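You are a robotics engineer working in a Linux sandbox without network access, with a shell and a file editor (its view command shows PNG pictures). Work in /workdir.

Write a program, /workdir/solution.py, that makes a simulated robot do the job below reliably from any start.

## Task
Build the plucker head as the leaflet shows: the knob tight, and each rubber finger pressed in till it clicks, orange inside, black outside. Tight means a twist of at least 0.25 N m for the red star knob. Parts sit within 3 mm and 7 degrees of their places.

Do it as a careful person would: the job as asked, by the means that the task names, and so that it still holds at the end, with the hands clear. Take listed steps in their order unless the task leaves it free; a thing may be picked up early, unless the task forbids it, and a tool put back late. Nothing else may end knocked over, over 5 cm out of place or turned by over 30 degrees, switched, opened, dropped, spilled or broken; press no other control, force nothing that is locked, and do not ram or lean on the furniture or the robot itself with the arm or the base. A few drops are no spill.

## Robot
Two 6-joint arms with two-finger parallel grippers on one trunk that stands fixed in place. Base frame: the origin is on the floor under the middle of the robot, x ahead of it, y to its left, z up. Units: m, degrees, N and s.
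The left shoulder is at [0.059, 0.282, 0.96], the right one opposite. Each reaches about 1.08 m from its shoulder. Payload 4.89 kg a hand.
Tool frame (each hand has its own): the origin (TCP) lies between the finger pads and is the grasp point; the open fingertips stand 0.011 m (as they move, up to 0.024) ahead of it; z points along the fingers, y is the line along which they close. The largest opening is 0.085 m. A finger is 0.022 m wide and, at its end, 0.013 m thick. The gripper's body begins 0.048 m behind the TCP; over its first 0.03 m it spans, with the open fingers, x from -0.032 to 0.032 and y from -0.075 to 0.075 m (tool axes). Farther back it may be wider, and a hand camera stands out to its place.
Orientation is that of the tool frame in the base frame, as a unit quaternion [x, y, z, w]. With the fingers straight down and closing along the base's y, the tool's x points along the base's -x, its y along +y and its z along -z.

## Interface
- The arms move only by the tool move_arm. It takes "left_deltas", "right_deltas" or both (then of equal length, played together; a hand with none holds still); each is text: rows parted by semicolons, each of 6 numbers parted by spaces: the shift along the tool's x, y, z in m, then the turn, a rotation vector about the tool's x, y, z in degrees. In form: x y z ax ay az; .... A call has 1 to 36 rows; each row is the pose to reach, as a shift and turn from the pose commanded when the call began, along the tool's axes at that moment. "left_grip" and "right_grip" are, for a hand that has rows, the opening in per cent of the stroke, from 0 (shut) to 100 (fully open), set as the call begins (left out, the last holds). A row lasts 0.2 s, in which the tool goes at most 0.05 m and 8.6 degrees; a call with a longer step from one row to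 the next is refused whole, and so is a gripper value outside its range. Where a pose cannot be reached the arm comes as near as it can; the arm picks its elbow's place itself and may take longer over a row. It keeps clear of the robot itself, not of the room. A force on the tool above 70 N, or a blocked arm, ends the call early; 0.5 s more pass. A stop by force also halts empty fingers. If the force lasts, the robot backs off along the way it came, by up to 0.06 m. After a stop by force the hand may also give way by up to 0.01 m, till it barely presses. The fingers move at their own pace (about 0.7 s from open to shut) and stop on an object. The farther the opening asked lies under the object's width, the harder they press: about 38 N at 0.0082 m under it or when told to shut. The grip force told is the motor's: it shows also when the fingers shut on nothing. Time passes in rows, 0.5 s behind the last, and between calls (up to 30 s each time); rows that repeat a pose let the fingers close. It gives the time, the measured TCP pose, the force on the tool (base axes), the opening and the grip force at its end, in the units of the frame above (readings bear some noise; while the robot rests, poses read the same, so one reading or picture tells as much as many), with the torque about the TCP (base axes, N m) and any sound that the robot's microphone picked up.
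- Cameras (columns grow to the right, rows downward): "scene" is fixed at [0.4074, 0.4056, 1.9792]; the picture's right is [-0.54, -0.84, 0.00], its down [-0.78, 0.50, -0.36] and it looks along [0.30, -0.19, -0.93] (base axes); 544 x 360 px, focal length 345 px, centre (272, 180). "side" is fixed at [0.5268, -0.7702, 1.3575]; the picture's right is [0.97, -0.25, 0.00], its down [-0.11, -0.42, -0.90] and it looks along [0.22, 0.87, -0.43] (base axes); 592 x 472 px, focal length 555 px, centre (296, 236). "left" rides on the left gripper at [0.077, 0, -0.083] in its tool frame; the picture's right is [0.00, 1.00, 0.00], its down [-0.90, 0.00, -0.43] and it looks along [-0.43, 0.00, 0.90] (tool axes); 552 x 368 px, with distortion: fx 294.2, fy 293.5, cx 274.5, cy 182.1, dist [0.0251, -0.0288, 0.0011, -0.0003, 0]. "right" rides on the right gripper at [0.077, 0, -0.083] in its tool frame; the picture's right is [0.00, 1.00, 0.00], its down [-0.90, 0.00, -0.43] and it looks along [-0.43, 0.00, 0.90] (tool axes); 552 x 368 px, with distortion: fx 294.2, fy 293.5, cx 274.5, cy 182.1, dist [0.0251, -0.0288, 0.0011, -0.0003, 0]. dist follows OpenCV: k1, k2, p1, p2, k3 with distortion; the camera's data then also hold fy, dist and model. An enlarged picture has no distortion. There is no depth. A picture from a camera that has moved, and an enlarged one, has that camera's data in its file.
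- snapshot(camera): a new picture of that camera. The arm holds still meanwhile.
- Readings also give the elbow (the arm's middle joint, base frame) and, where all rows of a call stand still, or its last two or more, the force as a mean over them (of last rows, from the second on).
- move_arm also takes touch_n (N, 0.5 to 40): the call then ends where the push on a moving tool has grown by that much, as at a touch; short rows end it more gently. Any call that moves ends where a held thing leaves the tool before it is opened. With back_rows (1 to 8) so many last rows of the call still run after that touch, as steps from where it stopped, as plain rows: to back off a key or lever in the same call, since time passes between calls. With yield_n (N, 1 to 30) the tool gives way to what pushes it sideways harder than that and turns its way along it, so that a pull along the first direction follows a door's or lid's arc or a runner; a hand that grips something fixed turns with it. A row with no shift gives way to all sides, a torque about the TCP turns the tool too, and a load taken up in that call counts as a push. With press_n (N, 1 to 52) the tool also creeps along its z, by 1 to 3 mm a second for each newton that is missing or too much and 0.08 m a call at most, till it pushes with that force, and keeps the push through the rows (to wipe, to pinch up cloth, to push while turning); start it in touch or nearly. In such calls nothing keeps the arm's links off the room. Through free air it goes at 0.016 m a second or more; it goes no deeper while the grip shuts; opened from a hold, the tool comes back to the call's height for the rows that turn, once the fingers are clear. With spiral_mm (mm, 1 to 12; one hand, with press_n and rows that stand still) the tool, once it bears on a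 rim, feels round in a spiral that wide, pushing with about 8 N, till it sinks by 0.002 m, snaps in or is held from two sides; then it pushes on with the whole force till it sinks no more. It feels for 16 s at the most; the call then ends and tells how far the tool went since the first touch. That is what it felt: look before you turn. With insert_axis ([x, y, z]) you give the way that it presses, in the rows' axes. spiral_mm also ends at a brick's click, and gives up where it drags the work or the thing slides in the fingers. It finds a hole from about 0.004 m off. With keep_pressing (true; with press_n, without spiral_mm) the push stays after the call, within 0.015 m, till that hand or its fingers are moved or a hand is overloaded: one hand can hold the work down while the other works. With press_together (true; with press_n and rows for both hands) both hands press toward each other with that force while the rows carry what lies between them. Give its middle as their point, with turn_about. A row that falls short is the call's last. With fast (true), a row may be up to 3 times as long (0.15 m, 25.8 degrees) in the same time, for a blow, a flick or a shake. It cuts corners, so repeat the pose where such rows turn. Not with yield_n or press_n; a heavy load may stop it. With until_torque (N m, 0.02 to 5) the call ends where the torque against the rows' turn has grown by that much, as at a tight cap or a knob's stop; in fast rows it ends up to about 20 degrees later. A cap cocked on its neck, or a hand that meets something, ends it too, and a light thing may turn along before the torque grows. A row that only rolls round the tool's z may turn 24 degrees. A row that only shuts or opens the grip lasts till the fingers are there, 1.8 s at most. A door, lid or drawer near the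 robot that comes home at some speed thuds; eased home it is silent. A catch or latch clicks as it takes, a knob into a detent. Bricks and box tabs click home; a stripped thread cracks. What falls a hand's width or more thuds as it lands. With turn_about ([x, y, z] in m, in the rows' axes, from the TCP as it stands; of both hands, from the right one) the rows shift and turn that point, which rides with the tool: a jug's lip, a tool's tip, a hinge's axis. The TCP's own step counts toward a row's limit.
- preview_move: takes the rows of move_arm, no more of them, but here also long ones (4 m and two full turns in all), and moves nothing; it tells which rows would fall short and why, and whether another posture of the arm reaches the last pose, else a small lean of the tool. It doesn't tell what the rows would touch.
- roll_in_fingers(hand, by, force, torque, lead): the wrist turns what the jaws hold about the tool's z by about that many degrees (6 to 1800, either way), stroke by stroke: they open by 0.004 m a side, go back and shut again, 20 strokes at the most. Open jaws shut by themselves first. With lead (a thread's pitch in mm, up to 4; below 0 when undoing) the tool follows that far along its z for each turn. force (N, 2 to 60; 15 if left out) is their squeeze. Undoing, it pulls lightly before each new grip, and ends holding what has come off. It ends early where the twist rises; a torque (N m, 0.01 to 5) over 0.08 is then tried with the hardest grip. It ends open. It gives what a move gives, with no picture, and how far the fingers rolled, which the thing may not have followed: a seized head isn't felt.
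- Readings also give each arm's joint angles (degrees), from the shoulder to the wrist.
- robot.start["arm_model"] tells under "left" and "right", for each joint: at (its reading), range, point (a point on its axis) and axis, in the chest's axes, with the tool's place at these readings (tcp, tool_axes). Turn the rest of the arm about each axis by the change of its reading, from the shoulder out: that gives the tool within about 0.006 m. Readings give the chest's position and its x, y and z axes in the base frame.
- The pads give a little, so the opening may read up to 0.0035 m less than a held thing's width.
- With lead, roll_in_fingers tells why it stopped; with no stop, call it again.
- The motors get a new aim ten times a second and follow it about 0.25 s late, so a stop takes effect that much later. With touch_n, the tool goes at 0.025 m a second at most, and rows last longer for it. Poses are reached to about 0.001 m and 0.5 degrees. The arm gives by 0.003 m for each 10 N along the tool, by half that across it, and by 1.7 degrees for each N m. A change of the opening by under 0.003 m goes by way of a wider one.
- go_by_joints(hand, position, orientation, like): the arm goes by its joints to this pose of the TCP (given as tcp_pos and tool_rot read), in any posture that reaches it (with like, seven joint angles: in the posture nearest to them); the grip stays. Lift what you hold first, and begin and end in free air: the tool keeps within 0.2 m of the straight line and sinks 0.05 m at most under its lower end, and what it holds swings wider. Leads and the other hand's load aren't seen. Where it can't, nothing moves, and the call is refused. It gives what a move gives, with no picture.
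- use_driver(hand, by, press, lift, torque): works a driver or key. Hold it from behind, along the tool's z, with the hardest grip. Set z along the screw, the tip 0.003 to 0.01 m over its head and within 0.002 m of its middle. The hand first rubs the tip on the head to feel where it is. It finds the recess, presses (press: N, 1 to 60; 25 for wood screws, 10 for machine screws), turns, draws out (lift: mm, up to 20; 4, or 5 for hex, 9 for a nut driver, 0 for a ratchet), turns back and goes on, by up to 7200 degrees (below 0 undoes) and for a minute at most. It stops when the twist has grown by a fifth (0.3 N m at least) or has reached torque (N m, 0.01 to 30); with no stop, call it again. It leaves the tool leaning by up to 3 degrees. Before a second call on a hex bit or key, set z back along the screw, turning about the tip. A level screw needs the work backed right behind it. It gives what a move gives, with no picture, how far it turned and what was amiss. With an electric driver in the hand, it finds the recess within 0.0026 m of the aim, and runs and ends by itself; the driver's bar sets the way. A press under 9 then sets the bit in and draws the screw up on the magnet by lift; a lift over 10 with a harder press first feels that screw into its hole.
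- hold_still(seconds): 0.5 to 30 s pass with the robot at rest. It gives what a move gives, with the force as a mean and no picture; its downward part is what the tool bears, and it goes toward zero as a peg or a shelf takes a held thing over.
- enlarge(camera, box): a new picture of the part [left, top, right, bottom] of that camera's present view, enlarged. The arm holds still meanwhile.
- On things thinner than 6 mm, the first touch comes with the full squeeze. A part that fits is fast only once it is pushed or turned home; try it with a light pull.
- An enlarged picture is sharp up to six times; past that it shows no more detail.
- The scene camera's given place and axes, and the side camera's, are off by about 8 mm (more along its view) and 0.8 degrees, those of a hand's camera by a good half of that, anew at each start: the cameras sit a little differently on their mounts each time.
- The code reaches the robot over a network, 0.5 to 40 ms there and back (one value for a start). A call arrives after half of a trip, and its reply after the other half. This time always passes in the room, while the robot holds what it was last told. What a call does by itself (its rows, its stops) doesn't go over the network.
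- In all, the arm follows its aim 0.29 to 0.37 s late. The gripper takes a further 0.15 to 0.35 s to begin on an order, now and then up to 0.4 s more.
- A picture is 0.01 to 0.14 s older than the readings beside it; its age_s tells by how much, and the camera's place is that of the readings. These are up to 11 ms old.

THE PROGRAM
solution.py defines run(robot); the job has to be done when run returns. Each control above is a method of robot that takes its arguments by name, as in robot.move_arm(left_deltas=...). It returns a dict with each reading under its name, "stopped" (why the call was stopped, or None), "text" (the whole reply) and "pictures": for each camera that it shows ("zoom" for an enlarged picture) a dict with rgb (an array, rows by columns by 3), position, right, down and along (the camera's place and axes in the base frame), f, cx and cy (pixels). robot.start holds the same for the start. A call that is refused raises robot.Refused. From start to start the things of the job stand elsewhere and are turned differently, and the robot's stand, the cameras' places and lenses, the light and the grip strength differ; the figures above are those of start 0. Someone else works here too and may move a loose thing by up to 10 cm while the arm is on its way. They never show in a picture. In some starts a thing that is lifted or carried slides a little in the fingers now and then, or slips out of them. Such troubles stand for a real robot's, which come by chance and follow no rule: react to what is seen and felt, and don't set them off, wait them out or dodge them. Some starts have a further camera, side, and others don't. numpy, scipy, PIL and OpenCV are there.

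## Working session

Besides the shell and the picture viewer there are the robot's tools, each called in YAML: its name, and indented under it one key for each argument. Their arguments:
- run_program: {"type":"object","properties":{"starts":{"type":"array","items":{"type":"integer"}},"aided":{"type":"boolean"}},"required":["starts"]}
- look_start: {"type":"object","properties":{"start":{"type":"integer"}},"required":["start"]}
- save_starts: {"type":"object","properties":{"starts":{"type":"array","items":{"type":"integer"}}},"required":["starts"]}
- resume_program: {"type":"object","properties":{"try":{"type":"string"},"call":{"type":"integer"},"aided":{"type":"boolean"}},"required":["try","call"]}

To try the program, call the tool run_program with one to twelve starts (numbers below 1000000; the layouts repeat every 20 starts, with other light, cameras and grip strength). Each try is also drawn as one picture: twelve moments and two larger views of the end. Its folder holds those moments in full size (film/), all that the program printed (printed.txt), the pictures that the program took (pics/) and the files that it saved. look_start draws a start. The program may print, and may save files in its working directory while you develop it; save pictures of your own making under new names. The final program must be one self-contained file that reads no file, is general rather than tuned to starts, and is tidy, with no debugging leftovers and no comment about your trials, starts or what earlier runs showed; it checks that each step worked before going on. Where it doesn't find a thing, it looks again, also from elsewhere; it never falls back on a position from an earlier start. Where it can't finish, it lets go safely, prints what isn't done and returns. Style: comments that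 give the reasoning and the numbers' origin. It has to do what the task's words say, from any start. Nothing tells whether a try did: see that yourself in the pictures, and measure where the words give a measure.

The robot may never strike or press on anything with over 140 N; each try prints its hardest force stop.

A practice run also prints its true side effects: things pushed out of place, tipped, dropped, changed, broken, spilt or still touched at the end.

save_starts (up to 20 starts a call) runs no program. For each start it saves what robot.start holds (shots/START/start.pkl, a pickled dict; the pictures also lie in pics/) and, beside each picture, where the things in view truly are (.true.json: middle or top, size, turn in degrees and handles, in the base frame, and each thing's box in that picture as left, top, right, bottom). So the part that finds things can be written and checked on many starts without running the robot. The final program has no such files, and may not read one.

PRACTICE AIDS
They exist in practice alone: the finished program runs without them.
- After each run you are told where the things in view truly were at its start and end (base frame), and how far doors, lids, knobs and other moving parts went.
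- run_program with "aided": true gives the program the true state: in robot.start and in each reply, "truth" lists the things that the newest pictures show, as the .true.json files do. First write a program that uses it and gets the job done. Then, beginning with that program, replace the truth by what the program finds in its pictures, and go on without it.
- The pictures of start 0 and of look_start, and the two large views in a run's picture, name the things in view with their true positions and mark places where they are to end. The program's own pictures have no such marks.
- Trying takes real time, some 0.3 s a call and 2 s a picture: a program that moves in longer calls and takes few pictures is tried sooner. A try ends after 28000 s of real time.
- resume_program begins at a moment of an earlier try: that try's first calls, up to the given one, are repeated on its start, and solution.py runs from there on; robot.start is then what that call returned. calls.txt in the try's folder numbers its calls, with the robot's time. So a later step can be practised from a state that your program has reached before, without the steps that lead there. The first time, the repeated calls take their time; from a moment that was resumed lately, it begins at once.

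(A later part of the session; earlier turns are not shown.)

```bash
cd /workdir && sed -n 1,380p src/d_job.py
```

```text
# ---------------------------------------------------------------------------------------------
# The job
# ---------------------------------------------------------------------------------------------
# Per part: its width in the jaws, the height on it where the pads bear, and how far their tips go
# beyond that. The tips stay 2.5 mm or more over whatever the part rests on.
GRIPS = dict(ring=(54, 6, 3), plate=(42, 22, 5), washer=(36, 4.5, 2), knob=(43, 14, 6.5),
             orange=(19, 82, 14), black=(19, 82, 14))
GRIPS = {kind: np.array(values) * MM for kind, values in GRIPS.items()}
SHANK_WIDTH = 22 * MM
SPARE = 15 * MM                   # the jaws come down this much wider than the part
# Per part, over the hub's underside: where its hole meets the first close fit, and its seat.
STACK = dict(ring=(47 * MM, 35.5 * MM), plate=(75 * MM, 48.5 * MM), washer=(101.5 * MM, 78.5 * MM),
             knob=(101.5 * MM, 95 * MM))
KNOB_HOME = 88 * MM               # the knob's underside when it is screwed down on the washer
KNOB_TORQUE = 0.4                 # N m: well over the 0.25 that counts as tight
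STUB = 12 * MM                    # how deep a finger goes into the plate
PITCHES = np.arange(0, 46, 7.5)   # leans of the hand on an upright finger: a leaning hand reaches farther
SPINS = np.array([about_z(yaw) for yaw in np.arange(0, 360, 7.5)])
UPRIGHT = 12                      # degrees; a finger that tilts more would have toppled
CONTACT = 30                      # the cost of a pose in which the hand may brush against something
RELAY = 25                        # the cost of standing a finger down for the other arm
TRIES = 7                         # per step
NOTHING = np.zeros((0, 4))


def holds(part, pitches):
    """Tool poses that hold the part by its top, for every pitch and every spin about its axis."""
    width, height, beyond = GRIPS[part.kind]
    R = np.array([part.R @ SPINS @ leaning(pitch) for pitch in pitches]).reshape(-1, 3, 3)
    return part.at(height) - R[..., 2] * (fingertip(width) - beyond), R


def side_holds(finger, heights, degrees):
    """Tool poses that hold a lying finger from above at those heights (mm), slanting by up to so many
    degrees, with their costs."""
    level = unit(np.cross(UP, finger.axis))
    poses = []
    for closing, tip_over, lean, height in itertools.product(
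            (level, -level), range(-30, 31, 15), range(-degrees, degrees + 1, 10), heights):
        y = turn(finger.axis * np.radians(tip_over)) @ closing      # tipped about the finger's axis
        square = unit(np.cross(y, finger.axis))
        z = turn(y * np.radians(lean)) @ square * -np.sign(square[2])       # leaning along it
        R = np.array([np.cross(y, z), y, z]).T
        p = finger.at(height * MM) - z * (fingertip(SHANK_WIDTH) - 8 * MM)
        # Backed off as far as the open jaws need to clear the bench.
        short = max(0, TABLE + 2 * MM + hang(R, hand_boxes(SHANK_WIDTH + SPARE)[:2]) - p[2]) / max(-z[2], 0.1)
        cost = (tip_over / 10) ** 2 + (lean / 20) ** 2 + abs(height - 34) / 14
        poses.append((p - z * short, R, cost if short < (4 + abs(lean) / 10) * MM else np.inf))
    return tuple(np.array(column) for column in zip(*poses))


def overlap(part, middle):
    """Seen from above: how far the part reaches into the plate at that place, with 8 mm to spare."""
    balls = balls_of(part)
    return np.max(RADIUS["plate"] + 8 * MM + balls[:, 3] - np.linalg.norm((balls[:, :3] - middle)[:, :2], axis=1))


class Job:
    """What is known of the bench, and the steps of the leaflet."""

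    def __init__(self, robot):
        self.robot = robot
        self.left, self.right = self.arms = Arm(robot, "left"), Arm(robot, "right")
        self.views, self.surveys = [], 0      # pictures of the last survey; none once they are out of date
        self.parts = {}                       # hub, ring, plate, washer and knob, wherever they are
        self.mounted = []
        self.fingers, self.seated = [], []    # loose ones, and those in the plate
        self.tray_rim = NOTHING
        self.misses = []                      # tool poses at which a grasp has failed

    # ---- moving about ------------------------------------------------------------------------
    @property
    def ceiling(self):
        """A height 13 mm over everything on the job's part of the bench."""
        return max([TABLE + 0.11] + [finger.p[2] + HEIGHT[finger.kind] for finger in self.seated]) + 13 * MM

    def headroom(self, part):
        """How far over that place the part is carried."""
        return self.ceiling + sag(part) - part.p[2]

    def park(self, arm):
        p = np.array([0.45, 0.55 * arm.sign, TABLE + 0.31])
        if np.linalg.norm(arm.p - p) > 0.03:
            arm.travel(p, leaning(0), self.ceiling)

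    def other(self, arm):
        return self.right if arm is self.left else self.left

    def look_from(self, arm, target, radius, distance, *sides):
        """One picture from each side, given as (slant, bearing)."""
        self.park(self.other(arm))
        return [arm.look_from(target, radius, distance, *side, self.ceiling) for side in sides]

    def nearest_arm(self, p):
        return min((arm for arm in self.arms if arm.calibrated or arm is self.left),
                   key=lambda arm: np.linalg.norm(p - arm.base))

    # ---- finding things ----------------------------------------------------------------------
    def survey(self, arms):
        """Six wide pictures per arm, along its half of the bench; from other places each time."""
        self.views = []
        for arm in sorted(arms, key=lambda arm: abs(arm.p[1])):
            stations = np.linspace(0.62, -0.04, 6) if arm is self.left else np.linspace(-0.5, 0.08, 6)
            if abs(arm.p[1] - stations[0]) > abs(arm.p[1] - stations[-1]):
                stations = stations[::-1]
            for k, y in enumerate(stations):
                x, slant = (0.86, 25) if (k + self.surveys) % 2 else (0.77, 38)
                target = np.array([x, y + 0.03 * (self.surveys % 3 - 1), TABLE])
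                self.views += self.look_from(arm, target, None, 0.42, (slant, round(-0.5 * arm.heading(target))))
        self.surveys += 1

    def calibrate(self, arm, plate, known):
        """Fits the arm's camera mount, and the plate's pose unless it is known, to the plate's holes."""
        views = self.look_from(arm, plate.middle, 0.115, 0.26, (25, 55), (15, 0), (25, -55), (55, 0))
        before = arm.camera_error.copy()
        for seen in candidates("plate", views[1:2], plate.p[2], 2):
            if known:
                arm.camera_error[:3] += (plate.p - seen.p) @ views[1].tool
                seen = plate.copy()
            slack = (0.2, 0.2, 0.2, 0.05, 0.05, 0.1) if known else (8, 8, 8, 2, 2, 3)
            share = fit(seen, views, 8 * MM, slack, error=arm.camera_error)
            note("calibrate", arm.side, share, seen, arm.camera_error[:3] * 1e3, np.degrees(arm.camera_error[3:]))  #DEV
            [show(view, [seen]) for view in views]  #DEV
            if share > 0.75:
                arm.calibrated = True
                return seen
            arm.camera_error[:] = before
        return None

    def make_ready(self, arm):
        """The right camera is calibrated on the plate as the left one has measured it."""
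        if not arm.calibrated and not self.calibrate(arm, self.parts["plate"], known=True):
            raise Mishap(f"the {arm.side} camera could not be calibrated")

    def inspect(self, part, arm=None):
        """Refines the pose of the hub or a flat part from close by; returns the share of its outline seen."""
        arm = arm or self.nearest_arm(part.p)
        guesses = [part.copy()]
        if part.kind == "hub":
            views = self.look_from(arm, part.at(0.025), 0.11, 0.28, (45, -45), (15, 0), (45, 35))
            slack = 6, 6, 4, 0.05, 0.05, 3
        else:
            views = self.look_from(arm, part.middle, RADIUS[part.kind] + 0.02, 0.24, (45, 25), (20, -15))
            if part.kind == "knob":     # its lobes may have turned
                guesses += [Part("knob", part.p, part.R @ about_z(yaw)) for yaw in (15, 30, 45)]
            slack = 6, 6, 6, 8, 8, 15
        shares = [fit(guess, views, 6 * MM, slack) for guess in guesses]
        best = guesses[np.argmax(shares)]
        part.share = fit(best, views, 2 * MM, slack)
        part.p, part.R = best.p, best.R
        note(np.round(shares, 2))  #DEV
        note("inspect", part, round(part.share, 2))  #DEV
        [show(view, [part]) for view in views]  #DEV
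        return part.share

    def find(self, kind):
        """Finds the hub or a flat part, on the bench or fallen on the hub; surveys again if need be."""
        floors = [TABLE + height * MM for height in ((2,) if kind == "hub" else (2, 16, 36, 62, 80))]
        for attempt in range(3):
            if attempt:
                self.survey(self.arms if self.left.calibrated else [self.left])
            for floor in floors:
                for part in candidates(kind, self.views, floor, 3):
                    if not self.left.calibrated:        # the plate is sought first, for this purpose
                        part = self.calibrate(self.left, part, known=False)
                        found = part is not None
                    else:
                        slack = (6, 6, 6, 0.05, 0.05, 3) if kind == "hub" else (6, 6, 8, 6, 6, 15)
                        rough = fit(part, self.views, 6 * MM, slack)
                        note("rough", part, round(rough, 2))  #DEV
                        found = rough > 0.5 and self.inspect(part) > (0.55 if kind == "hub" else 0.65)
                    if found:
                        return part
        raise Mishap(f"the {kind} is nowhere to be seen")

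    def find_tray_rim(self):
        """The green tray's rim stands 9 mm over the bench, in the way of jaws that take a flat part."""
        sums = sum(view.flatten(np.dstack([view.clear * view.likeness("tray"), view.clear]), GRID, TABLE + 7 * MM)
                   for view in self.views)
        green = cv2.morphologyEx(np.uint8(sums[..., 0] > 0.5 * sums[..., 1] + 0.2), cv2.MORPH_OPEN, np.ones((3, 3)))
        outlines = cv2.findContours(green, cv2.RETR_EXTERNAL, cv2.CHAIN_APPROX_NONE)[0]
        if outlines:
            middle, size, angle = cv2.minAreaRect(max(outlines, key=cv2.contourArea))
            rim = rectangle(0.0, np.array(size) * GRID.cell / 2 - 3 * MM, 0)[:, :3] @ about_z(90 - angle).T
            self.tray_rim = np.c_[GRID.point(*middle[::-1], TABLE + 4.5 * MM) + rim, np.full(len(rim), 4.5 * MM)]
            note("tray", GRID.point(*middle[::-1], 0) * 1e3, np.array(size) * 2.5, angle)  #DEV

    def find_loose_fingers(self):
        """Lists the fingers of the last survey. Shadows and the leaflet's drawings pass for one now
        and then, but with less of their outline; so those, and any that lie, get a closer look."""
        known = [self.parts["hub"]] + self.seated
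        found = find_fingers(self.views, known)
        note("fingers", *["\n      %s %.2f" % (f, f.share) for f in found])  #DEV
        if "knob" not in self.mounted:          # so far they are only things to keep clear of
            self.fingers = [finger for finger in found if finger.share > 0.6]
            return
        self.fingers = [finger for finger in found if finger.share > 0.7 and finger.tilt < UPRIGHT]
        for guess in [finger for finger in found if finger not in self.fingers]:
            listed = [finger for finger in self.fingers + self.seated if finger.kind == guess.kind]
            if len(listed) < len(HOLES[guess.kind][1]) \
                    and all(np.linalg.norm(finger.middle - guess.middle) > 0.015 for finger in listed):
                views = self.look_from(self.nearest_arm(guess.p), guess.middle, 0.11, 0.32,
                                       (35, -45), (15, 0), (50, 0), (35, 45))
                more = find_fingers(views, known + self.fingers)
                note("closer", guess, *["\n      %s %.2f" % (f, f.share) for f in more])  #DEV
                [show(view, more) for view in views]  #DEV
                self.fingers += [finger for finger in more if finger.share > 0.6]
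        [show(view, self.fingers) for view in self.views]  #DEV

    def take_stock(self):
        """Finds whatever is still loose, unless the last survey still holds."""
        if self.views:
            return
        self.survey([arm for arm in self.arms if arm.calibrated or arm is self.left])
        for kind in ("plate", "hub", "ring", "washer", "knob"):
            if kind not in self.mounted:
                self.parts[kind] = self.find(kind)
        self.mounted = self.mounted or ["hub"]          # the leaflet's step 1: it is bolted down already
        self.find_tray_rim()
        self.find_loose_fingers()

    # ---- choosing how to hold ----------------------------------------------------------------
    def obstacles(self, without=(), more=()):
        things = list(self.parts.values()) + self.fingers + self.seated + list(more)
        if "plate" in self.mounted:     # the hand comes from above, so it cannot get under the plate
            things += [Part("plate", self.parts["plate"].p - depth * UP) for depth in (15 * MM, 30 * MM)]
        return np.vstack([self.tray_rim] + [balls_of(thing) for thing in things if thing not in without])

    def costs(self, arm, p, R, width, balls, rise):
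        """For tool poses: a cost for reach, there and that much higher, and for nearness to things."""
        cost = np.maximum(arm.strain(p, R), arm.strain(p + rise * UP, R))
        boxes = hand_boxes(width + SPARE)
        cost[p[:, 2] - hang(R, boxes[6:]) < TABLE + 0.028] = np.inf                 # the rack is 18 mm high
        cost += (np.maximum(TABLE + 2 * MM - p[:, 2] + hang(R, boxes[:2]), 0) / MM) ** 2
        for missed_p, missed_R in self.misses:
            cost += 8 * (np.linalg.norm(p - missed_p, axis=1) < 0.02) * (np.abs(R[..., 1] @ missed_R[:, 1]) > 0.94)
        good = np.isfinite(cost)
        if good.any():
            gap = clearance(p[good], R[good], width + SPARE, balls)
            cost[good] += (np.maximum(10 * MM - gap, 0) / (3 * MM)) ** 2 + CONTACT * (gap < 1.5 * MM)
        return cost

    def top_costs(self, arm, part, balls):
        """The poses that hold the part by its top, and their costs, by pitch and spin."""
        pitches = PITCHES if part.kind in FINGERS else PITCHES[:2]
        p, R = holds(part, pitches)
        cost = self.costs(arm, p, R, GRIPS[part.kind][0], balls, self.headroom(part))
        cost = cost.reshape(len(pitches), -1) + (pitches[:, None] / (20 if part.kind in FINGERS else 3)) ** 2 / 2
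        return p.reshape(*cost.shape, 3), R.reshape(*cost.shape, 3, 3), cost

    def top_grasp(self, arm, part, pitch):
        p, R, cost = self.top_costs(arm, part, self.obstacles([part]))
        best = pitch, cost[pitch].argmin()
        return cost[best], p[best], R[best]

    def side_grasp(self, arm, finger, balls, heights=(34, 41), degrees=30):
        """The best hold on a lying finger; by default on its shank, which leaves its top free."""
        p, R, cost = side_holds(finger, heights, degrees)
        cost = cost + self.costs(arm, p, R, SHANK_WIDTH, balls, self.headroom(finger))
        return cost.min(), p[cost.argmin()], R[cost.argmin()]

    def deliveries(self, arm, goal):
        """The tool poses that put the held part at the goal, one for each spin that the goal allows."""
        if goal.kind == "plate":        # the square drive leaves four ways
            R = goal.R @ SPINS[::len(SPINS) // 4] @ arm.held.R.T
        else:
            x = unit(np.cross([0, 1, 0], arm.held.axis))
            R = SPINS @ np.array([-x, np.cross(arm.held.axis, -x), arm.held.axis])
        return goal.p - R @ arm.held.p, R

    def delivery_costs(self, arm, goal):
        # The stack lies under the jaws' tips by the way that its parts are held.
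        balls = np.vstack([NOTHING, *map(balls_of, self.fingers)]) if goal.kind in STACK else self.obstacles()
        return self.costs(arm, *self.deliveries(arm, goal), GRIPS[goal.kind][0], balls, self.headroom(goal))

    # ---- picking up and setting down ---------------------------------------------------------
    def pick(self, arm, part, grasp):
        """Takes the part with the grasp (cost, position, axes), after a last look from just over it."""
        cost, p, R = grasp
        if not np.isfinite(cost):
            raise Mishap(f"the {part.kind} part is out of reach")
        self.park(self.other(arm))
        standing = part.kind in FINGERS and part.tilt < UPRIGHT
        lying = part.kind in FINGERS and not standing
        width = SHANK_WIDTH if lying else GRIPS[part.kind][0]
        above = max(part.at(HEIGHT[part.kind])[2], part.middle[2] + 0.03) + 12 * MM
        arm.travel(np.r_[p[:2], above + hang(R, hand_boxes(width + SPARE)[:2])], R, self.ceiling, width + SPARE)
        view, before = arm.look(part.middle, RADIUS.get(part.kind, 45 * MM) + 15 * MM), part.copy()
        share = fit(part, [view], 5 * MM, (4, 4, 1, 0.5, 0.5, 0.5) if standing else (3, 3, 1, 2, 2, 3))
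        note("last look", arm.side, part, round(share, 2), (part.middle - before.middle) * 1e3, "cost", round(cost, 1))  #DEV
        show(view, [part])  #DEV
        if share < 0.5:
            raise Mishap(f"the {part.kind} part is not where it was seen")
        spin = part.R @ before.R.T
        p, R = part.p + spin @ (p - before.p), spin @ R
        self.misses.append((p, R))      # till the grasp has proved itself
        arm.settle(np.r_[p[:2], arm.p[2]], R)
        if arm.move((p, R), step=8 * MM, touch=6) and arm.p[2] > p[2] + 3.5 * MM:
            raise Mishap(f"the jaws met something beside the {part.kind} part")
        arm.set_jaws(0)
        # The pads give by up to 3.5 mm. A lying finger is 16 to 26.5 mm wide, as the place may be.
        if not (-9 if lying else -4) * MM < arm.opening - width < (5.5 if lying else 1.5) * MM:
            raise Mishap(f"the jaws did not close on the {part.kind} part alone")
        arm.take(part)
        arm.held.p[1] -= arm.held.at(-arm.held.p @ arm.held.axis)[1]        # the jaws have centred it
        arm.taken_at = arm.p, arm.R
        self.parts.pop(part.kind, None)
        self.fingers = [finger for finger in self.fingers if finger is not part]
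        self.lift(arm, part)
        self.misses.pop()

    def lift(self, arm, part):
        """Lifts the part that the jaws have just closed on, and it alone, to the ceiling."""
        p, R = arm.taken_at
        # 18 mm up frees a finger from the rack. Half a tray weighs over 3 N, and shows at once.
        lifted = p + (18 if part.kind in FINGERS else 6) * MM * UP
        arm.move((lifted, R), (lifted, R), step=10 * MM)
        note("lifted", arm.force)  #DEV
        if arm.bears_more():
            arm.move((p, R), step=10 * MM)
            if part.kind in FINGERS or not self.pull_off_tray(arm):
                arm.held = None
                raise Mishap(f"something came up with the {part.kind} part")
        if "plate" in self.mounted and part.p[2] < self.parts["plate"].p[2] - 0.02:
            middle = self.parts["plate"].p
            under = overlap(part, middle)
            if under > 0:               # out from under the plate's rim first
                arm.move((lifted + unit((part.middle - middle) * [1, 1, 0]) * under, R), step=10 * MM)
        arm.rise(self.ceiling)
        arm.measure_load(self.fingers + self.seated)

    def pull_off_tray(self, arm):
        """Pulls up a part that is jammed on the tray's rim, while the other hand holds the tray down
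        as near to it as there is room. Returns whether it came free."""
        helper, part = self.other(arm), arm.load()
        if not len(self.tray_rim) or np.linalg.norm(self.tray_rim[:, :3] - part.p, axis=1).min() > 0.04:
            return False
        middle = self.tray_rim[:, :3].mean(0)
        spots = [middle + (part.p - middle) * [share, share, 0] + [0, aside * helper.sign, 0]
                 for share in (0, 0.2, 0.4) for aside in (0, 0.03, 0.06)]
        axes = [about_z(helper.heading(middle) + bearing) @ leaning(pitch) @ about_z(roll)
                for bearing in (-30, 0, 30, 60) for pitch in (10, 25, 40) for roll in range(0, 360, 45)]
        spots, R = (np.array(column) for column in zip(*itertools.product(spots, axes)))
        p = spots + (hang(R, hand_boxes(0)[:2]) + 3 * MM)[:, None] * UP
        hand = hand_balls(arm.p, arm.R, arm.opening) + [0, 0, 0, 25 * MM]
        cost = self.costs(helper, p, R, -SPARE, np.vstack([self.obstacles(), hand]), self.ceiling - TABLE)
        cost += 100 * np.linalg.norm(spots - part.p, axis=1)
        note("hold tray", cost.min(), spots[cost.argmin()], R[cost.argmin()][:, 2])  #DEV
        if cost.min() > 2 * CONTACT:
            return False
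        p, R = p[cost.argmin()], R[cost.argmin()]
        # It comes in level along its own heading, which keeps it off the other hand's wrist.
        above = np.r_[p[:2], self.ceiling + helper.hang(R)]
        helper.travel(above + 0.12 * unit((helper.base - p) * [1, 1, 0]), R, self.ceiling, 0)
        helper.move((above, R), (p + 0.02 * UP, R))
        helper.move((p - 6 * MM * UP, R), step=4 * MM, touch=4)
        helper.press(45)
        try:
            for _ in range(8):
                raised = arm.p + 3 * MM * UP, arm.R
                arm.move(raised, raised)
                if not arm.bears_more() or arm.p[2] > arm.taken_at[0][2] + 12 * MM:
                    break
            free = not arm.bears_more()
            if not free:
                arm.settle(*arm.taken_at)
        finally:
            helper.move((above, R), (above + 0.12 * unit((helper.base - p) * [1, 1, 0]), R))
            self.park(helper)
        return free

    def hover(self, arm, goal, height, spin):
        """Brings the held part to that height over its goal, allowing for how it now sits in the jaws."""
        p, R = self.deliveries(arm, goal)
        arm.settle(p[spin] + height * UP, R[spin])

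    def carry(self, arm, goal):
        """Carries the held part to the ceiling over its goal and measures it there; returns the spin."""
        cost = self.delivery_costs(arm, goal)
        spin = cost.argmin()
```

```bash
cd /workdir && sed -n 380,720p src/d_job.py; cat src/z_dev.py
```

```text
        spin = cost.argmin()
        note("delivery", arm.side, goal, "cost", round(cost[spin], 1), "spin", spin)  #DEV
        if not np.isfinite(cost[spin]):
            raise Mishap(f"the {arm.side} arm cannot reach the place of the {goal.kind} part")
        p, R = self.deliveries(arm, goal)
        arm.travel(p[spin] + self.headroom(goal) * UP, R[spin], self.ceiling)
        arm.measure_load(self.fingers + self.seated)
        self.hover(arm, goal, self.ceiling - goal.p[2] - 5 * MM, spin)
        return spin

    def lower(self, arm, goal):
        """Lowers the held part till it touches; returns how far over the goal it then is."""
        arm.move((arm.p + (goal.p[2] - 2 * MM - arm.load().p[2]) * UP, arm.R), step=4 * MM, touch=3)
        return arm.load().p[2] - goal.p[2]

    def release(self, arm):
        arm.set_jaws(arm.opening + 12 * MM)
        arm.rise(self.ceiling)

    def free_places(self, room):
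        """Points on the bench beside the hub with that much room round them."""
        hub, balls = self.parts["hub"].p, self.obstacles()
        # From the bench's front edge to the leaflet, and from the rack's end into the tray.
        places = [np.array([x, hub[1] + y, TABLE])
                  for x in np.arange(0.635 + room, 0.88 - room, 0.03) for y in np.arange(-0.06, 0.4, 0.03)]
        return [place for place in places if np.linalg.norm(place - hub) > 0.115 + room
                and np.min(np.linalg.norm((balls[:, :3] - place)[:, :2], axis=1) - balls[:, 3]) > room]

    def stand(self, arm, next_arm):
        """Stands the held finger on a free place, where next_arm can take it."""
        hub, balls = self.parts["hub"].p, self.obstacles()
        spots = [Part(arm.held.kind, place) for place in self.free_places(25 * MM)]
        costs = [self.delivery_costs(arm, spot).min() + self.top_costs(next_arm, spot, balls)[2].min()
                 + 10 * np.linalg.norm(spot.p - hub) for spot in spots]
        for k in np.argsort(costs)[:4]:
            self.hover(arm, spots[k], 15 * MM, self.carry(arm, spots[k]))
            if self.lower(arm, spots[k]) < 8 * MM:      # the tray's floor is 4 mm thick
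                finger = Part(arm.held.kind, arm.load().p)
                self.release(arm)
                self.fingers.append(finger)
                return finger
        raise Mishap("there is no free place for the finger")

    def lay_out(self, finger):
        """Takes a lying finger out of a tight place, by whatever can be gripped, and lays it in the open."""
        balls = self.obstacles([finger])
        grasps = {arm: self.side_grasp(arm, finger, balls, range(6, 91, 7), 60) for arm in self.arms}
        arm = min(self.arms, key=lambda arm: grasps[arm][0])
        note("LAY OUT", finger, arm.side, grasps[arm][0], grasps[arm][2][:, 2])  #DEV
        self.make_ready(arm)
        self.pick(arm, finger, grasps[arm])
        p, R = arm.taken_at
        places = np.array(self.free_places(55 * MM)).reshape(-1, 3)
        lowest = (balls_of(finger) @ [0, 0, 1, -1]).min()
        goals = p + places - np.r_[finger.middle[:2], lowest + 3 * MM]
        cost = self.costs(arm, goals, np.tile(R, (len(goals), 1, 1)), SHANK_WIDTH, balls, self.ceiling - TABLE)
        if np.isfinite(cost).any():
            arm.taken_at = goals[cost.argmin()], R
        self.let_go(arm)
        self.views = []

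    def let_go(self, arm):
        """Frees the hand: a finger that is held by its top is stood up, anything else is put back."""
        if arm.held is not None and arm.taken_at is None:
            self.stand(arm, arm)
            return
        if arm.held is not None:
            p, R = arm.taken_at
            arm.travel(p + 0.03 * UP, R, self.ceiling)
            arm.move((p, R), step=8 * MM, touch=4)
        self.release(arm)

    # ---- steps 2 to 5: the stack on the hub --------------------------------------------------
    def seat_of(self, kind):
        hub = self.parts["hub"]
        return Part(kind, hub.at(STACK[kind][1]), hub.R)

    def is_seated(self, part):
        off = part.p - self.seat_of(part.kind).p
        low = KNOB_HOME - STACK["knob"][1] if part.kind == "knob" else 0
        return np.hypot(*off[:2]) < 3 * MM and low - 2.5 * MM < off[2] < 2.5 * MM and part.tilt < 6

    def clear_way(self):
        """Sets aside the fingers that the plate would come down on or cover."""
        for finger in list(self.fingers):
            if overlap(finger, self.parts["hub"].p) > 2 * MM:
                self.set_aside(finger)

    def mount(self, kind):
        self.take_stock()
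        part, goal = self.parts[kind], self.seat_of(kind)
        if not self.is_seated(part):
            if kind == "plate":
                self.clear_way()
            self.make_room(part, lambda balls: self.top_costs(self.nearest_arm(part.p), part, balls)[2].min())
            options = [(self.top_grasp(arm, part, pitch)[0] + self.top_costs(arm, goal, NOTHING)[2][pitch].min()
                        + 10 * (not arm.calibrated), arm, pitch) for arm in self.arms for pitch in (0, 1)]
            _, arm, pitch = min(options, key=lambda option: option[0])
            self.make_ready(arm)
            self.pick(arm, part, self.top_grasp(arm, part, pitch))
            spin = self.carry(arm, goal)
            for radius in (3, 5):
                self.hover(arm, goal, STACK[kind][0] - STACK[kind][1] + 4 * MM, spin)
                if self.lower(arm, goal) > 1.5 * MM:
                    arm.feel_in(10, radius)
                note("fed", arm.load(), (arm.load().p - goal.p) * 1e3)  #DEV
                if arm.load().p[2] < goal.p[2] + 3.5 * MM:
                    break
                arm.move((arm.p + 4 * MM * UP, arm.R))
                arm.measure_load()
            else:
                raise Mishap(f"the {kind} does not go onto the hub")
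            part = arm.load()
            self.release(arm)
            if self.inspect(part, arm) < 0.6 or not self.is_seated(part):
                raise Mishap(f"the {kind} is not on its seat")
        self.parts[kind] = part
        if kind == "knob":
            self.tighten(part)
            self.inspect(self.parts["plate"], self.left)        # its holes' final places
            self.views = []             # the fingers have yet to be surveyed with both cameras
        self.mounted.append(kind)

    def tighten(self, knob):
        """Screws the knob down till the wrist feels the torque, and sees that it has come home."""
        p, R = holds(Part("knob", knob.p), [0])
        arm = min(self.arms, key=lambda arm: arm.strain(p, R).min() + 10 * (not arm.calibrated))
        best = arm.strain(p, R).argmin()
        self.park(self.other(arm))
        arm.travel(p[best] + 0.02 * UP, R[best], self.ceiling, GRIPS["knob"][0] + SPARE)
        arm.settle(p[best], R[best])
        # Six turns bring it down; one call makes about three.
        tight = any("torque asked for" in arm.roll(1800, KNOB_TORQUE) for _ in range(6))
        self.release(arm)
        knob.p[2] = self.parts["hub"].p[2] + KNOB_HOME
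        if not tight or self.inspect(knob, arm) < 0.6 or knob.p[2] > self.parts["hub"].p[2] + KNOB_HOME + 2.5 * MM:
            raise Mishap("the knob is not down and tight")

    # ---- steps 6 and 7: the fingers ----------------------------------------------------------
    def free_holes(self, colour):
        plate = self.parts["plate"]
        holes = [Part(colour, plate.at(HEIGHT["plate"] - STUB) + plate.R @ middle) for middle in hole_middles(colour)]
        return [hole for hole in holes if all(np.linalg.norm(hole.p - finger.p) > 0.01 for finger in self.seated)]

    def hand_over(self, giver, taker, pitch):
        """Passes a finger that is held by its shank to the other hand, which takes it by its top."""
        hub, width = self.parts["hub"].p, GRIPS[giver.held.kind][0]
        options = []
        for x, y in ((hub[0] - 0.08, -0.05), (0.66, 0.0)):      # over the bench if both arms reach there
            for rise in (35, 50, 65, 80):
                for bearing in (60, 90, 120):
                    axis = np.cos(np.radians(rise)) * bearings(bearing * taker.sign) + np.sin(np.radians(rise)) * UP
                    middle = np.array([x, y, self.ceiling + 0.09])
                    finger = Part(giver.held.kind, middle - axis * 0.045, swing(UP, axis))
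                    R = finger.R @ SPINS @ giver.held.R.T
                    p = finger.p - R @ giver.held.p
                    giving = giver.strain(p, R) + 99 * (p[:, 2] - giver.hang(R) < self.ceiling)
                    q, Q = holds(finger, [pitch])
                    taking = np.maximum(taker.strain(q, Q), taker.strain(q + axis * 0.06, Q))
                    # Each hand is to come from its own side, which keeps the wrists apart.
                    giving += 20 * np.maximum(0.3 + R[:, 1, 2] * giver.sign, 0)
                    k = giving.argmin()
                    balls = hand_balls(p[k], R[k], SHANK_WIDTH)
                    taking += (np.maximum(25 * MM - clearance(q, Q, width + SPARE, balls), 0) / (5 * MM)) ** 2
                    j = taking.argmin()
                    options.append((giving[k] + taking[j] + 3 * (y == 0), p[k], R[k], (q[j] - p[k]) @ R[k], R[k].T @ Q[j]))
        cost, p, R, grip_p, grip_R = min(options, key=lambda option: option[0])
        note("handover cost", round(cost, 1), p, R[:, 2], R @ giver.held.axis)  #DEV
        if not np.isfinite(cost):
            raise Mishap("the hands cannot meet")
        giver.travel(p, R, self.ceiling)
        before = giver.held
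        giver.measure_load(self.fingers + self.seated)
        spin = giver.held.R @ before.R.T            # the planned hold follows any slide of the finger
        q, Q = giver.p + giver.R @ (giver.held.p + spin @ (grip_p - before.p)), giver.R @ spin @ grip_R
        finger = giver.load()
        taker.travel(q + finger.axis * 0.06, Q, self.ceiling, width + SPARE)
        taker.settle(q + finger.axis * 0.04, Q)
        show(taker.look(finger.middle, 0.07), [finger])  #DEV
        if not taker.move((q, Q), step=8 * MM, touch=6):
            taker.set_jaws(0)
        if abs(taker.opening - width) > 4 * MM:
            taker.set_jaws(width + SPARE)
            taker.move((q + finger.axis * 0.06, Q))
            self.park(taker)
            raise Mishap("the second hand missed the finger")
        taker.take(finger)
        giver.set_jaws(SHANK_WIDTH + 20 * MM)
        giver.move((giver.p - giver.R[:, 2] * 0.08, giver.R))
        self.park(giver)
        taker.measure_load(self.fingers + self.seated)

    def fetch(self, arm, finger, pitch):
        """Gets the finger into the arm's hand, held by its top with the pitch of that number."""
        if finger.tilt < UPRIGHT:
            self.pick(arm, finger, self.top_grasp(arm, finger, pitch))
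        else:
            giver = self.other(arm)
            self.pick(giver, finger, self.side_grasp(giver, finger, self.obstacles([finger])))
            self.hand_over(giver, arm, PITCHES[pitch])
        arm.taken_at = None

    def fetch_costs(self, finger, balls):
        """By arm and pitch: the cost of fetching the finger from among the balls."""
        if finger.tilt < UPRIGHT:
            return np.array([self.top_costs(arm, finger, balls)[2].min(1) for arm in self.arms])
        return np.array([self.side_grasp(self.other(arm), finger, balls)[0] + (PITCHES / 20) ** 2
                         for arm in self.arms])

    def set_aside(self, finger):
        """Stands the finger on a free place."""
        cost = self.fetch_costs(finger, self.obstacles([finger])) + [[0], [10 * (not self.right.calibrated)]]
        side, pitch = np.unravel_index(cost.argmin(), cost.shape)
        arm = self.arms[side]
        self.make_ready(arm if finger.tilt < UPRIGHT else self.right)
        note("ASIDE", finger, arm.side, PITCHES[pitch], cost.min())  #DEV
        self.fetch(arm, finger, pitch)
        self.stand(arm, arm)

    def make_room(self, part, cost_among):
        """Sets aside a finger that leaves the hand no room at the part; returns whether there was one."""
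        def cost_without(*fingers):
            return cost_among(self.obstacles([part, *fingers]))

        gaps = {finger: np.linalg.norm(finger.middle - part.middle) for finger in self.fingers if finger is not part}
        near = [finger for finger in gaps if gaps[finger] < 0.15]
        if not near or not cost_without() > cost_without(*near) + CONTACT / 2:
            return False
        self.set_aside(min(near, key=lambda finger: cost_without(finger) + 20 * gaps[finger]))
        return True

    def choose(self, colour):
        """The next finger of that colour, its hole, the arm that inserts it, that hand's pitch, and the
        other hand's pitch if that has to bring the finger within reach first.

        Fingers are shared out over the holes at the least total cost, rated as if all other holes
        were full. The pair that would then be hardest goes first, while there is still room; a
        finger that is hemmed in by loose ones waits till they are gone."""
        holes = self.free_holes(colour)
        fingers = [finger for finger in self.fingers if finger.kind == colour]
        placing = np.array([[self.top_costs(arm, hole, self.obstacles([hole], holes))[2].min(1) for arm in self.arms]
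                            for hole in holes])

        def totals(direct):             # by finger, hole, arm and pitch
            relayed = direct[:, ::-1].min(2, keepdims=True) + RELAY
            return np.minimum(np.minimum(direct, relayed)[:, None] + placing, 500)

        alone = totals(np.array([self.fetch_costs(finger, self.obstacles(self.fingers, holes)) for finger in fingers]))
        direct = np.array([self.fetch_costs(finger, self.obstacles([finger], holes)) for finger in fingers])
        now = totals(direct)
        urgency = np.where(now.min((2, 3)) < 500, 3 * alone.min((2, 3)) - 2 * now.min((2, 3)), -np.inf)
        pairs = list(zip(*optimize.linear_sum_assignment(alone.min((2, 3)))))
        note("pairs", [(int(f), int(h), round(float(alone[f, h].min()), 1), round(float(now[f, h].min()), 1)) for f, h in pairs])  #DEV
        f, h = max(pairs, key=urgency.__getitem__)
        arm, pitch = np.unravel_index(now[f, h].argmin(), now[f, h].shape)
        first_pitch = direct[f, 1 - arm].argmin() if direct[f, 1 - arm].min() + RELAY < direct[f, arm, pitch] else None
        return fingers[f], holes[h], self.arms[arm], pitch, first_pitch

    def insert(self, arm, hole):
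        """Presses the held finger in till it clicks; each new try feels wider and presses harder."""
        for newtons, radius in ((20, 3), (26, 5), (32, 7)):
            self.hover(arm, hole, STUB + 6 * MM, self.carry(arm, hole))
            arm.feel_in(newtons, radius)
            note("fed", arm.load(), (arm.load().p - hole.p) * 1e3, arm.heard("snap", "click"))  #DEV
            if arm.heard("snap", "click") or arm.resists_pull():
                self.seated.append(hole)
                self.release(arm)
                return
        raise Mishap(f"the {hole.kind} finger does not click in")

    def fit_finger(self, colour):
        self.make_ready(self.right)
        for _ in range(4):
            self.take_stock()
            if not any(finger.kind == colour for finger in self.fingers):
                raise Mishap(f"no {colour} finger is to be seen")
            finger, hole, arm, pitch, first_pitch = self.choose(colour)
            if self.make_room(finger, lambda balls: self.fetch_costs(finger, balls).min()):
                continue
            if finger.tilt < UPRIGHT or self.fetch_costs(finger, self.obstacles([finger])).min() < CONTACT:
                break
            self.lay_out(finger)
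        else:
            raise Mishap(f"there is no room at the {colour} finger")
        note("CHOICE", finger, "->", hole, arm.side, PITCHES[pitch], first_pitch)  #DEV
        if first_pitch is not None:
            self.fetch(self.other(arm), finger, first_pitch)
            finger = self.stand(self.other(arm), arm)
        self.fetch(arm, finger, pitch)
        self.insert(arm, hole)

    # ---- the whole ---------------------------------------------------------------------------
    def retry(self, step, *arguments):
        """Does the step. After a mishap the hands are freed, and it begins anew with a fresh survey."""
        for attempt in range(TRIES):
            try:
                if attempt:
                    self.views = []
                    for arm in self.arms:
                        self.let_go(arm)
                return step(*arguments)
            except Mishap as mishap:
                print(mishap)
                note("MISHAP", mishap)  #DEV
        raise Mishap(f"Giving up after {TRIES} tries")

    def build(self):
        for kind in STACK:
            self.retry(self.mount, kind)
        for colour in FINGERS:
            while self.free_holes(colour):
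                self.retry(self.fit_finger, colour)

    def left_to_do(self):
        steps = [kind for kind in STACK if kind not in self.mounted]
        for colour in FINGERS:
            count = len(HOLES[colour][1]) - sum(finger.kind == colour for finger in self.seated)
            steps += [f"{count} {colour} finger(s)"] * (count > 0)
        return steps

    def withdraw(self):
        """Ends with both hands empty and away from the bench."""
        for arm in sorted(self.arms, key=lambda arm: arm.held is None):
            for step in (self.let_go, self.park):
                try:
                    step(arm)
                except Mishap as mishap:
                    print(mishap)


def run(robot):
    job = Job(robot)
    DEV["job"] = job  #DEV
    try:
        job.build()
        print("The plucker head is built.")
    except Mishap as mishap:
        print(f"{mishap}. Not done: {', '.join(job.left_to_do())}")
    finally:  #DEV
        finish()  #DEV
    job.withdraw()
#DEVBEGIN
import pickle as _pickle, time as _time
from PIL import Image as _Image
DEV = dict(n=0, t=0.0, pics=[])
np.set_printoptions(precision=2, suppress=True, linewidth=200)
Part.__repr__ = lambda s: "%s %s tilt %.1f yaw %.1f" % (s.kind, np.round(s.p * 1e3, 1), s.tilt, np.degrees(np.arctan2(s.R[1, 0], s.R[0, 0]) if s.tilt < 20 else np.arctan2(s.axis[1], s.axis[0])))
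def note(*a):
    open("log.txt", "a").write("%6.1f " % DEV["t"] + " ".join(("%.2f" % x) if isinstance(x, float) else str(x) for x in a) + "\n")
def trace(arm, n, options):
    r = arm.reply; DEV["t"] = r["time_s"]; DEV["n"] += 1
    extra = [l for l in r["text"].split("\n") if l and not l.startswith(("left_", "right_", "time_s", "chest ")) and "joints allow" not in l]
    open("log.txt", "a").write("%6.1f    . %s n=%d %s p=%s F=%s T=%s o=%.1f %s %s\n" % (r["time_s"], arm.side[0], n, options or "", np.round(arm.p * 1e3, 1), np.round(arm.force, 1), r[arm.side + "_torque"], arm.opening * 1e3, r["stopped"] or "", extra or ""))
def keep(view, arm, picture):
    view.index = len(DEV["pics"])
    DEV["pics"].append((arm.side, {k: v for k, v in picture.items() if k != "rgb"}, arm.p, arm.R, arm.opening, arm.camera_error.copy(), arm.held and (arm.held.kind, arm.held.p.copy(), arm.held.R.copy()), DEV["t"]))
def show(v, parts):
    im = (255 * (v.rgb / 255) ** 0.75 * (0.7 + 0.3 * v.clear[..., None])).astype(np.uint8).copy()
    for p in parts:
        P, N, d = v.edges(p, 0.0016)
        for u, x in zip(v.project(P), d):
            cv2.circle(im, tuple(np.rint(u * 16).astype(int)), 16, (0, 255, 0) if abs(x) < 0.0008 else (255, 0, 255), -1, cv2.LINE_AA, 4)
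    _Image.fromarray(im).save("v%03d_%04d.jpg" % (v.index, DEV["t"]), quality=85)
def finish():
    _pickle.dump(DEV["pics"], open("views.pkl", "wb"))
#DEVEND
```

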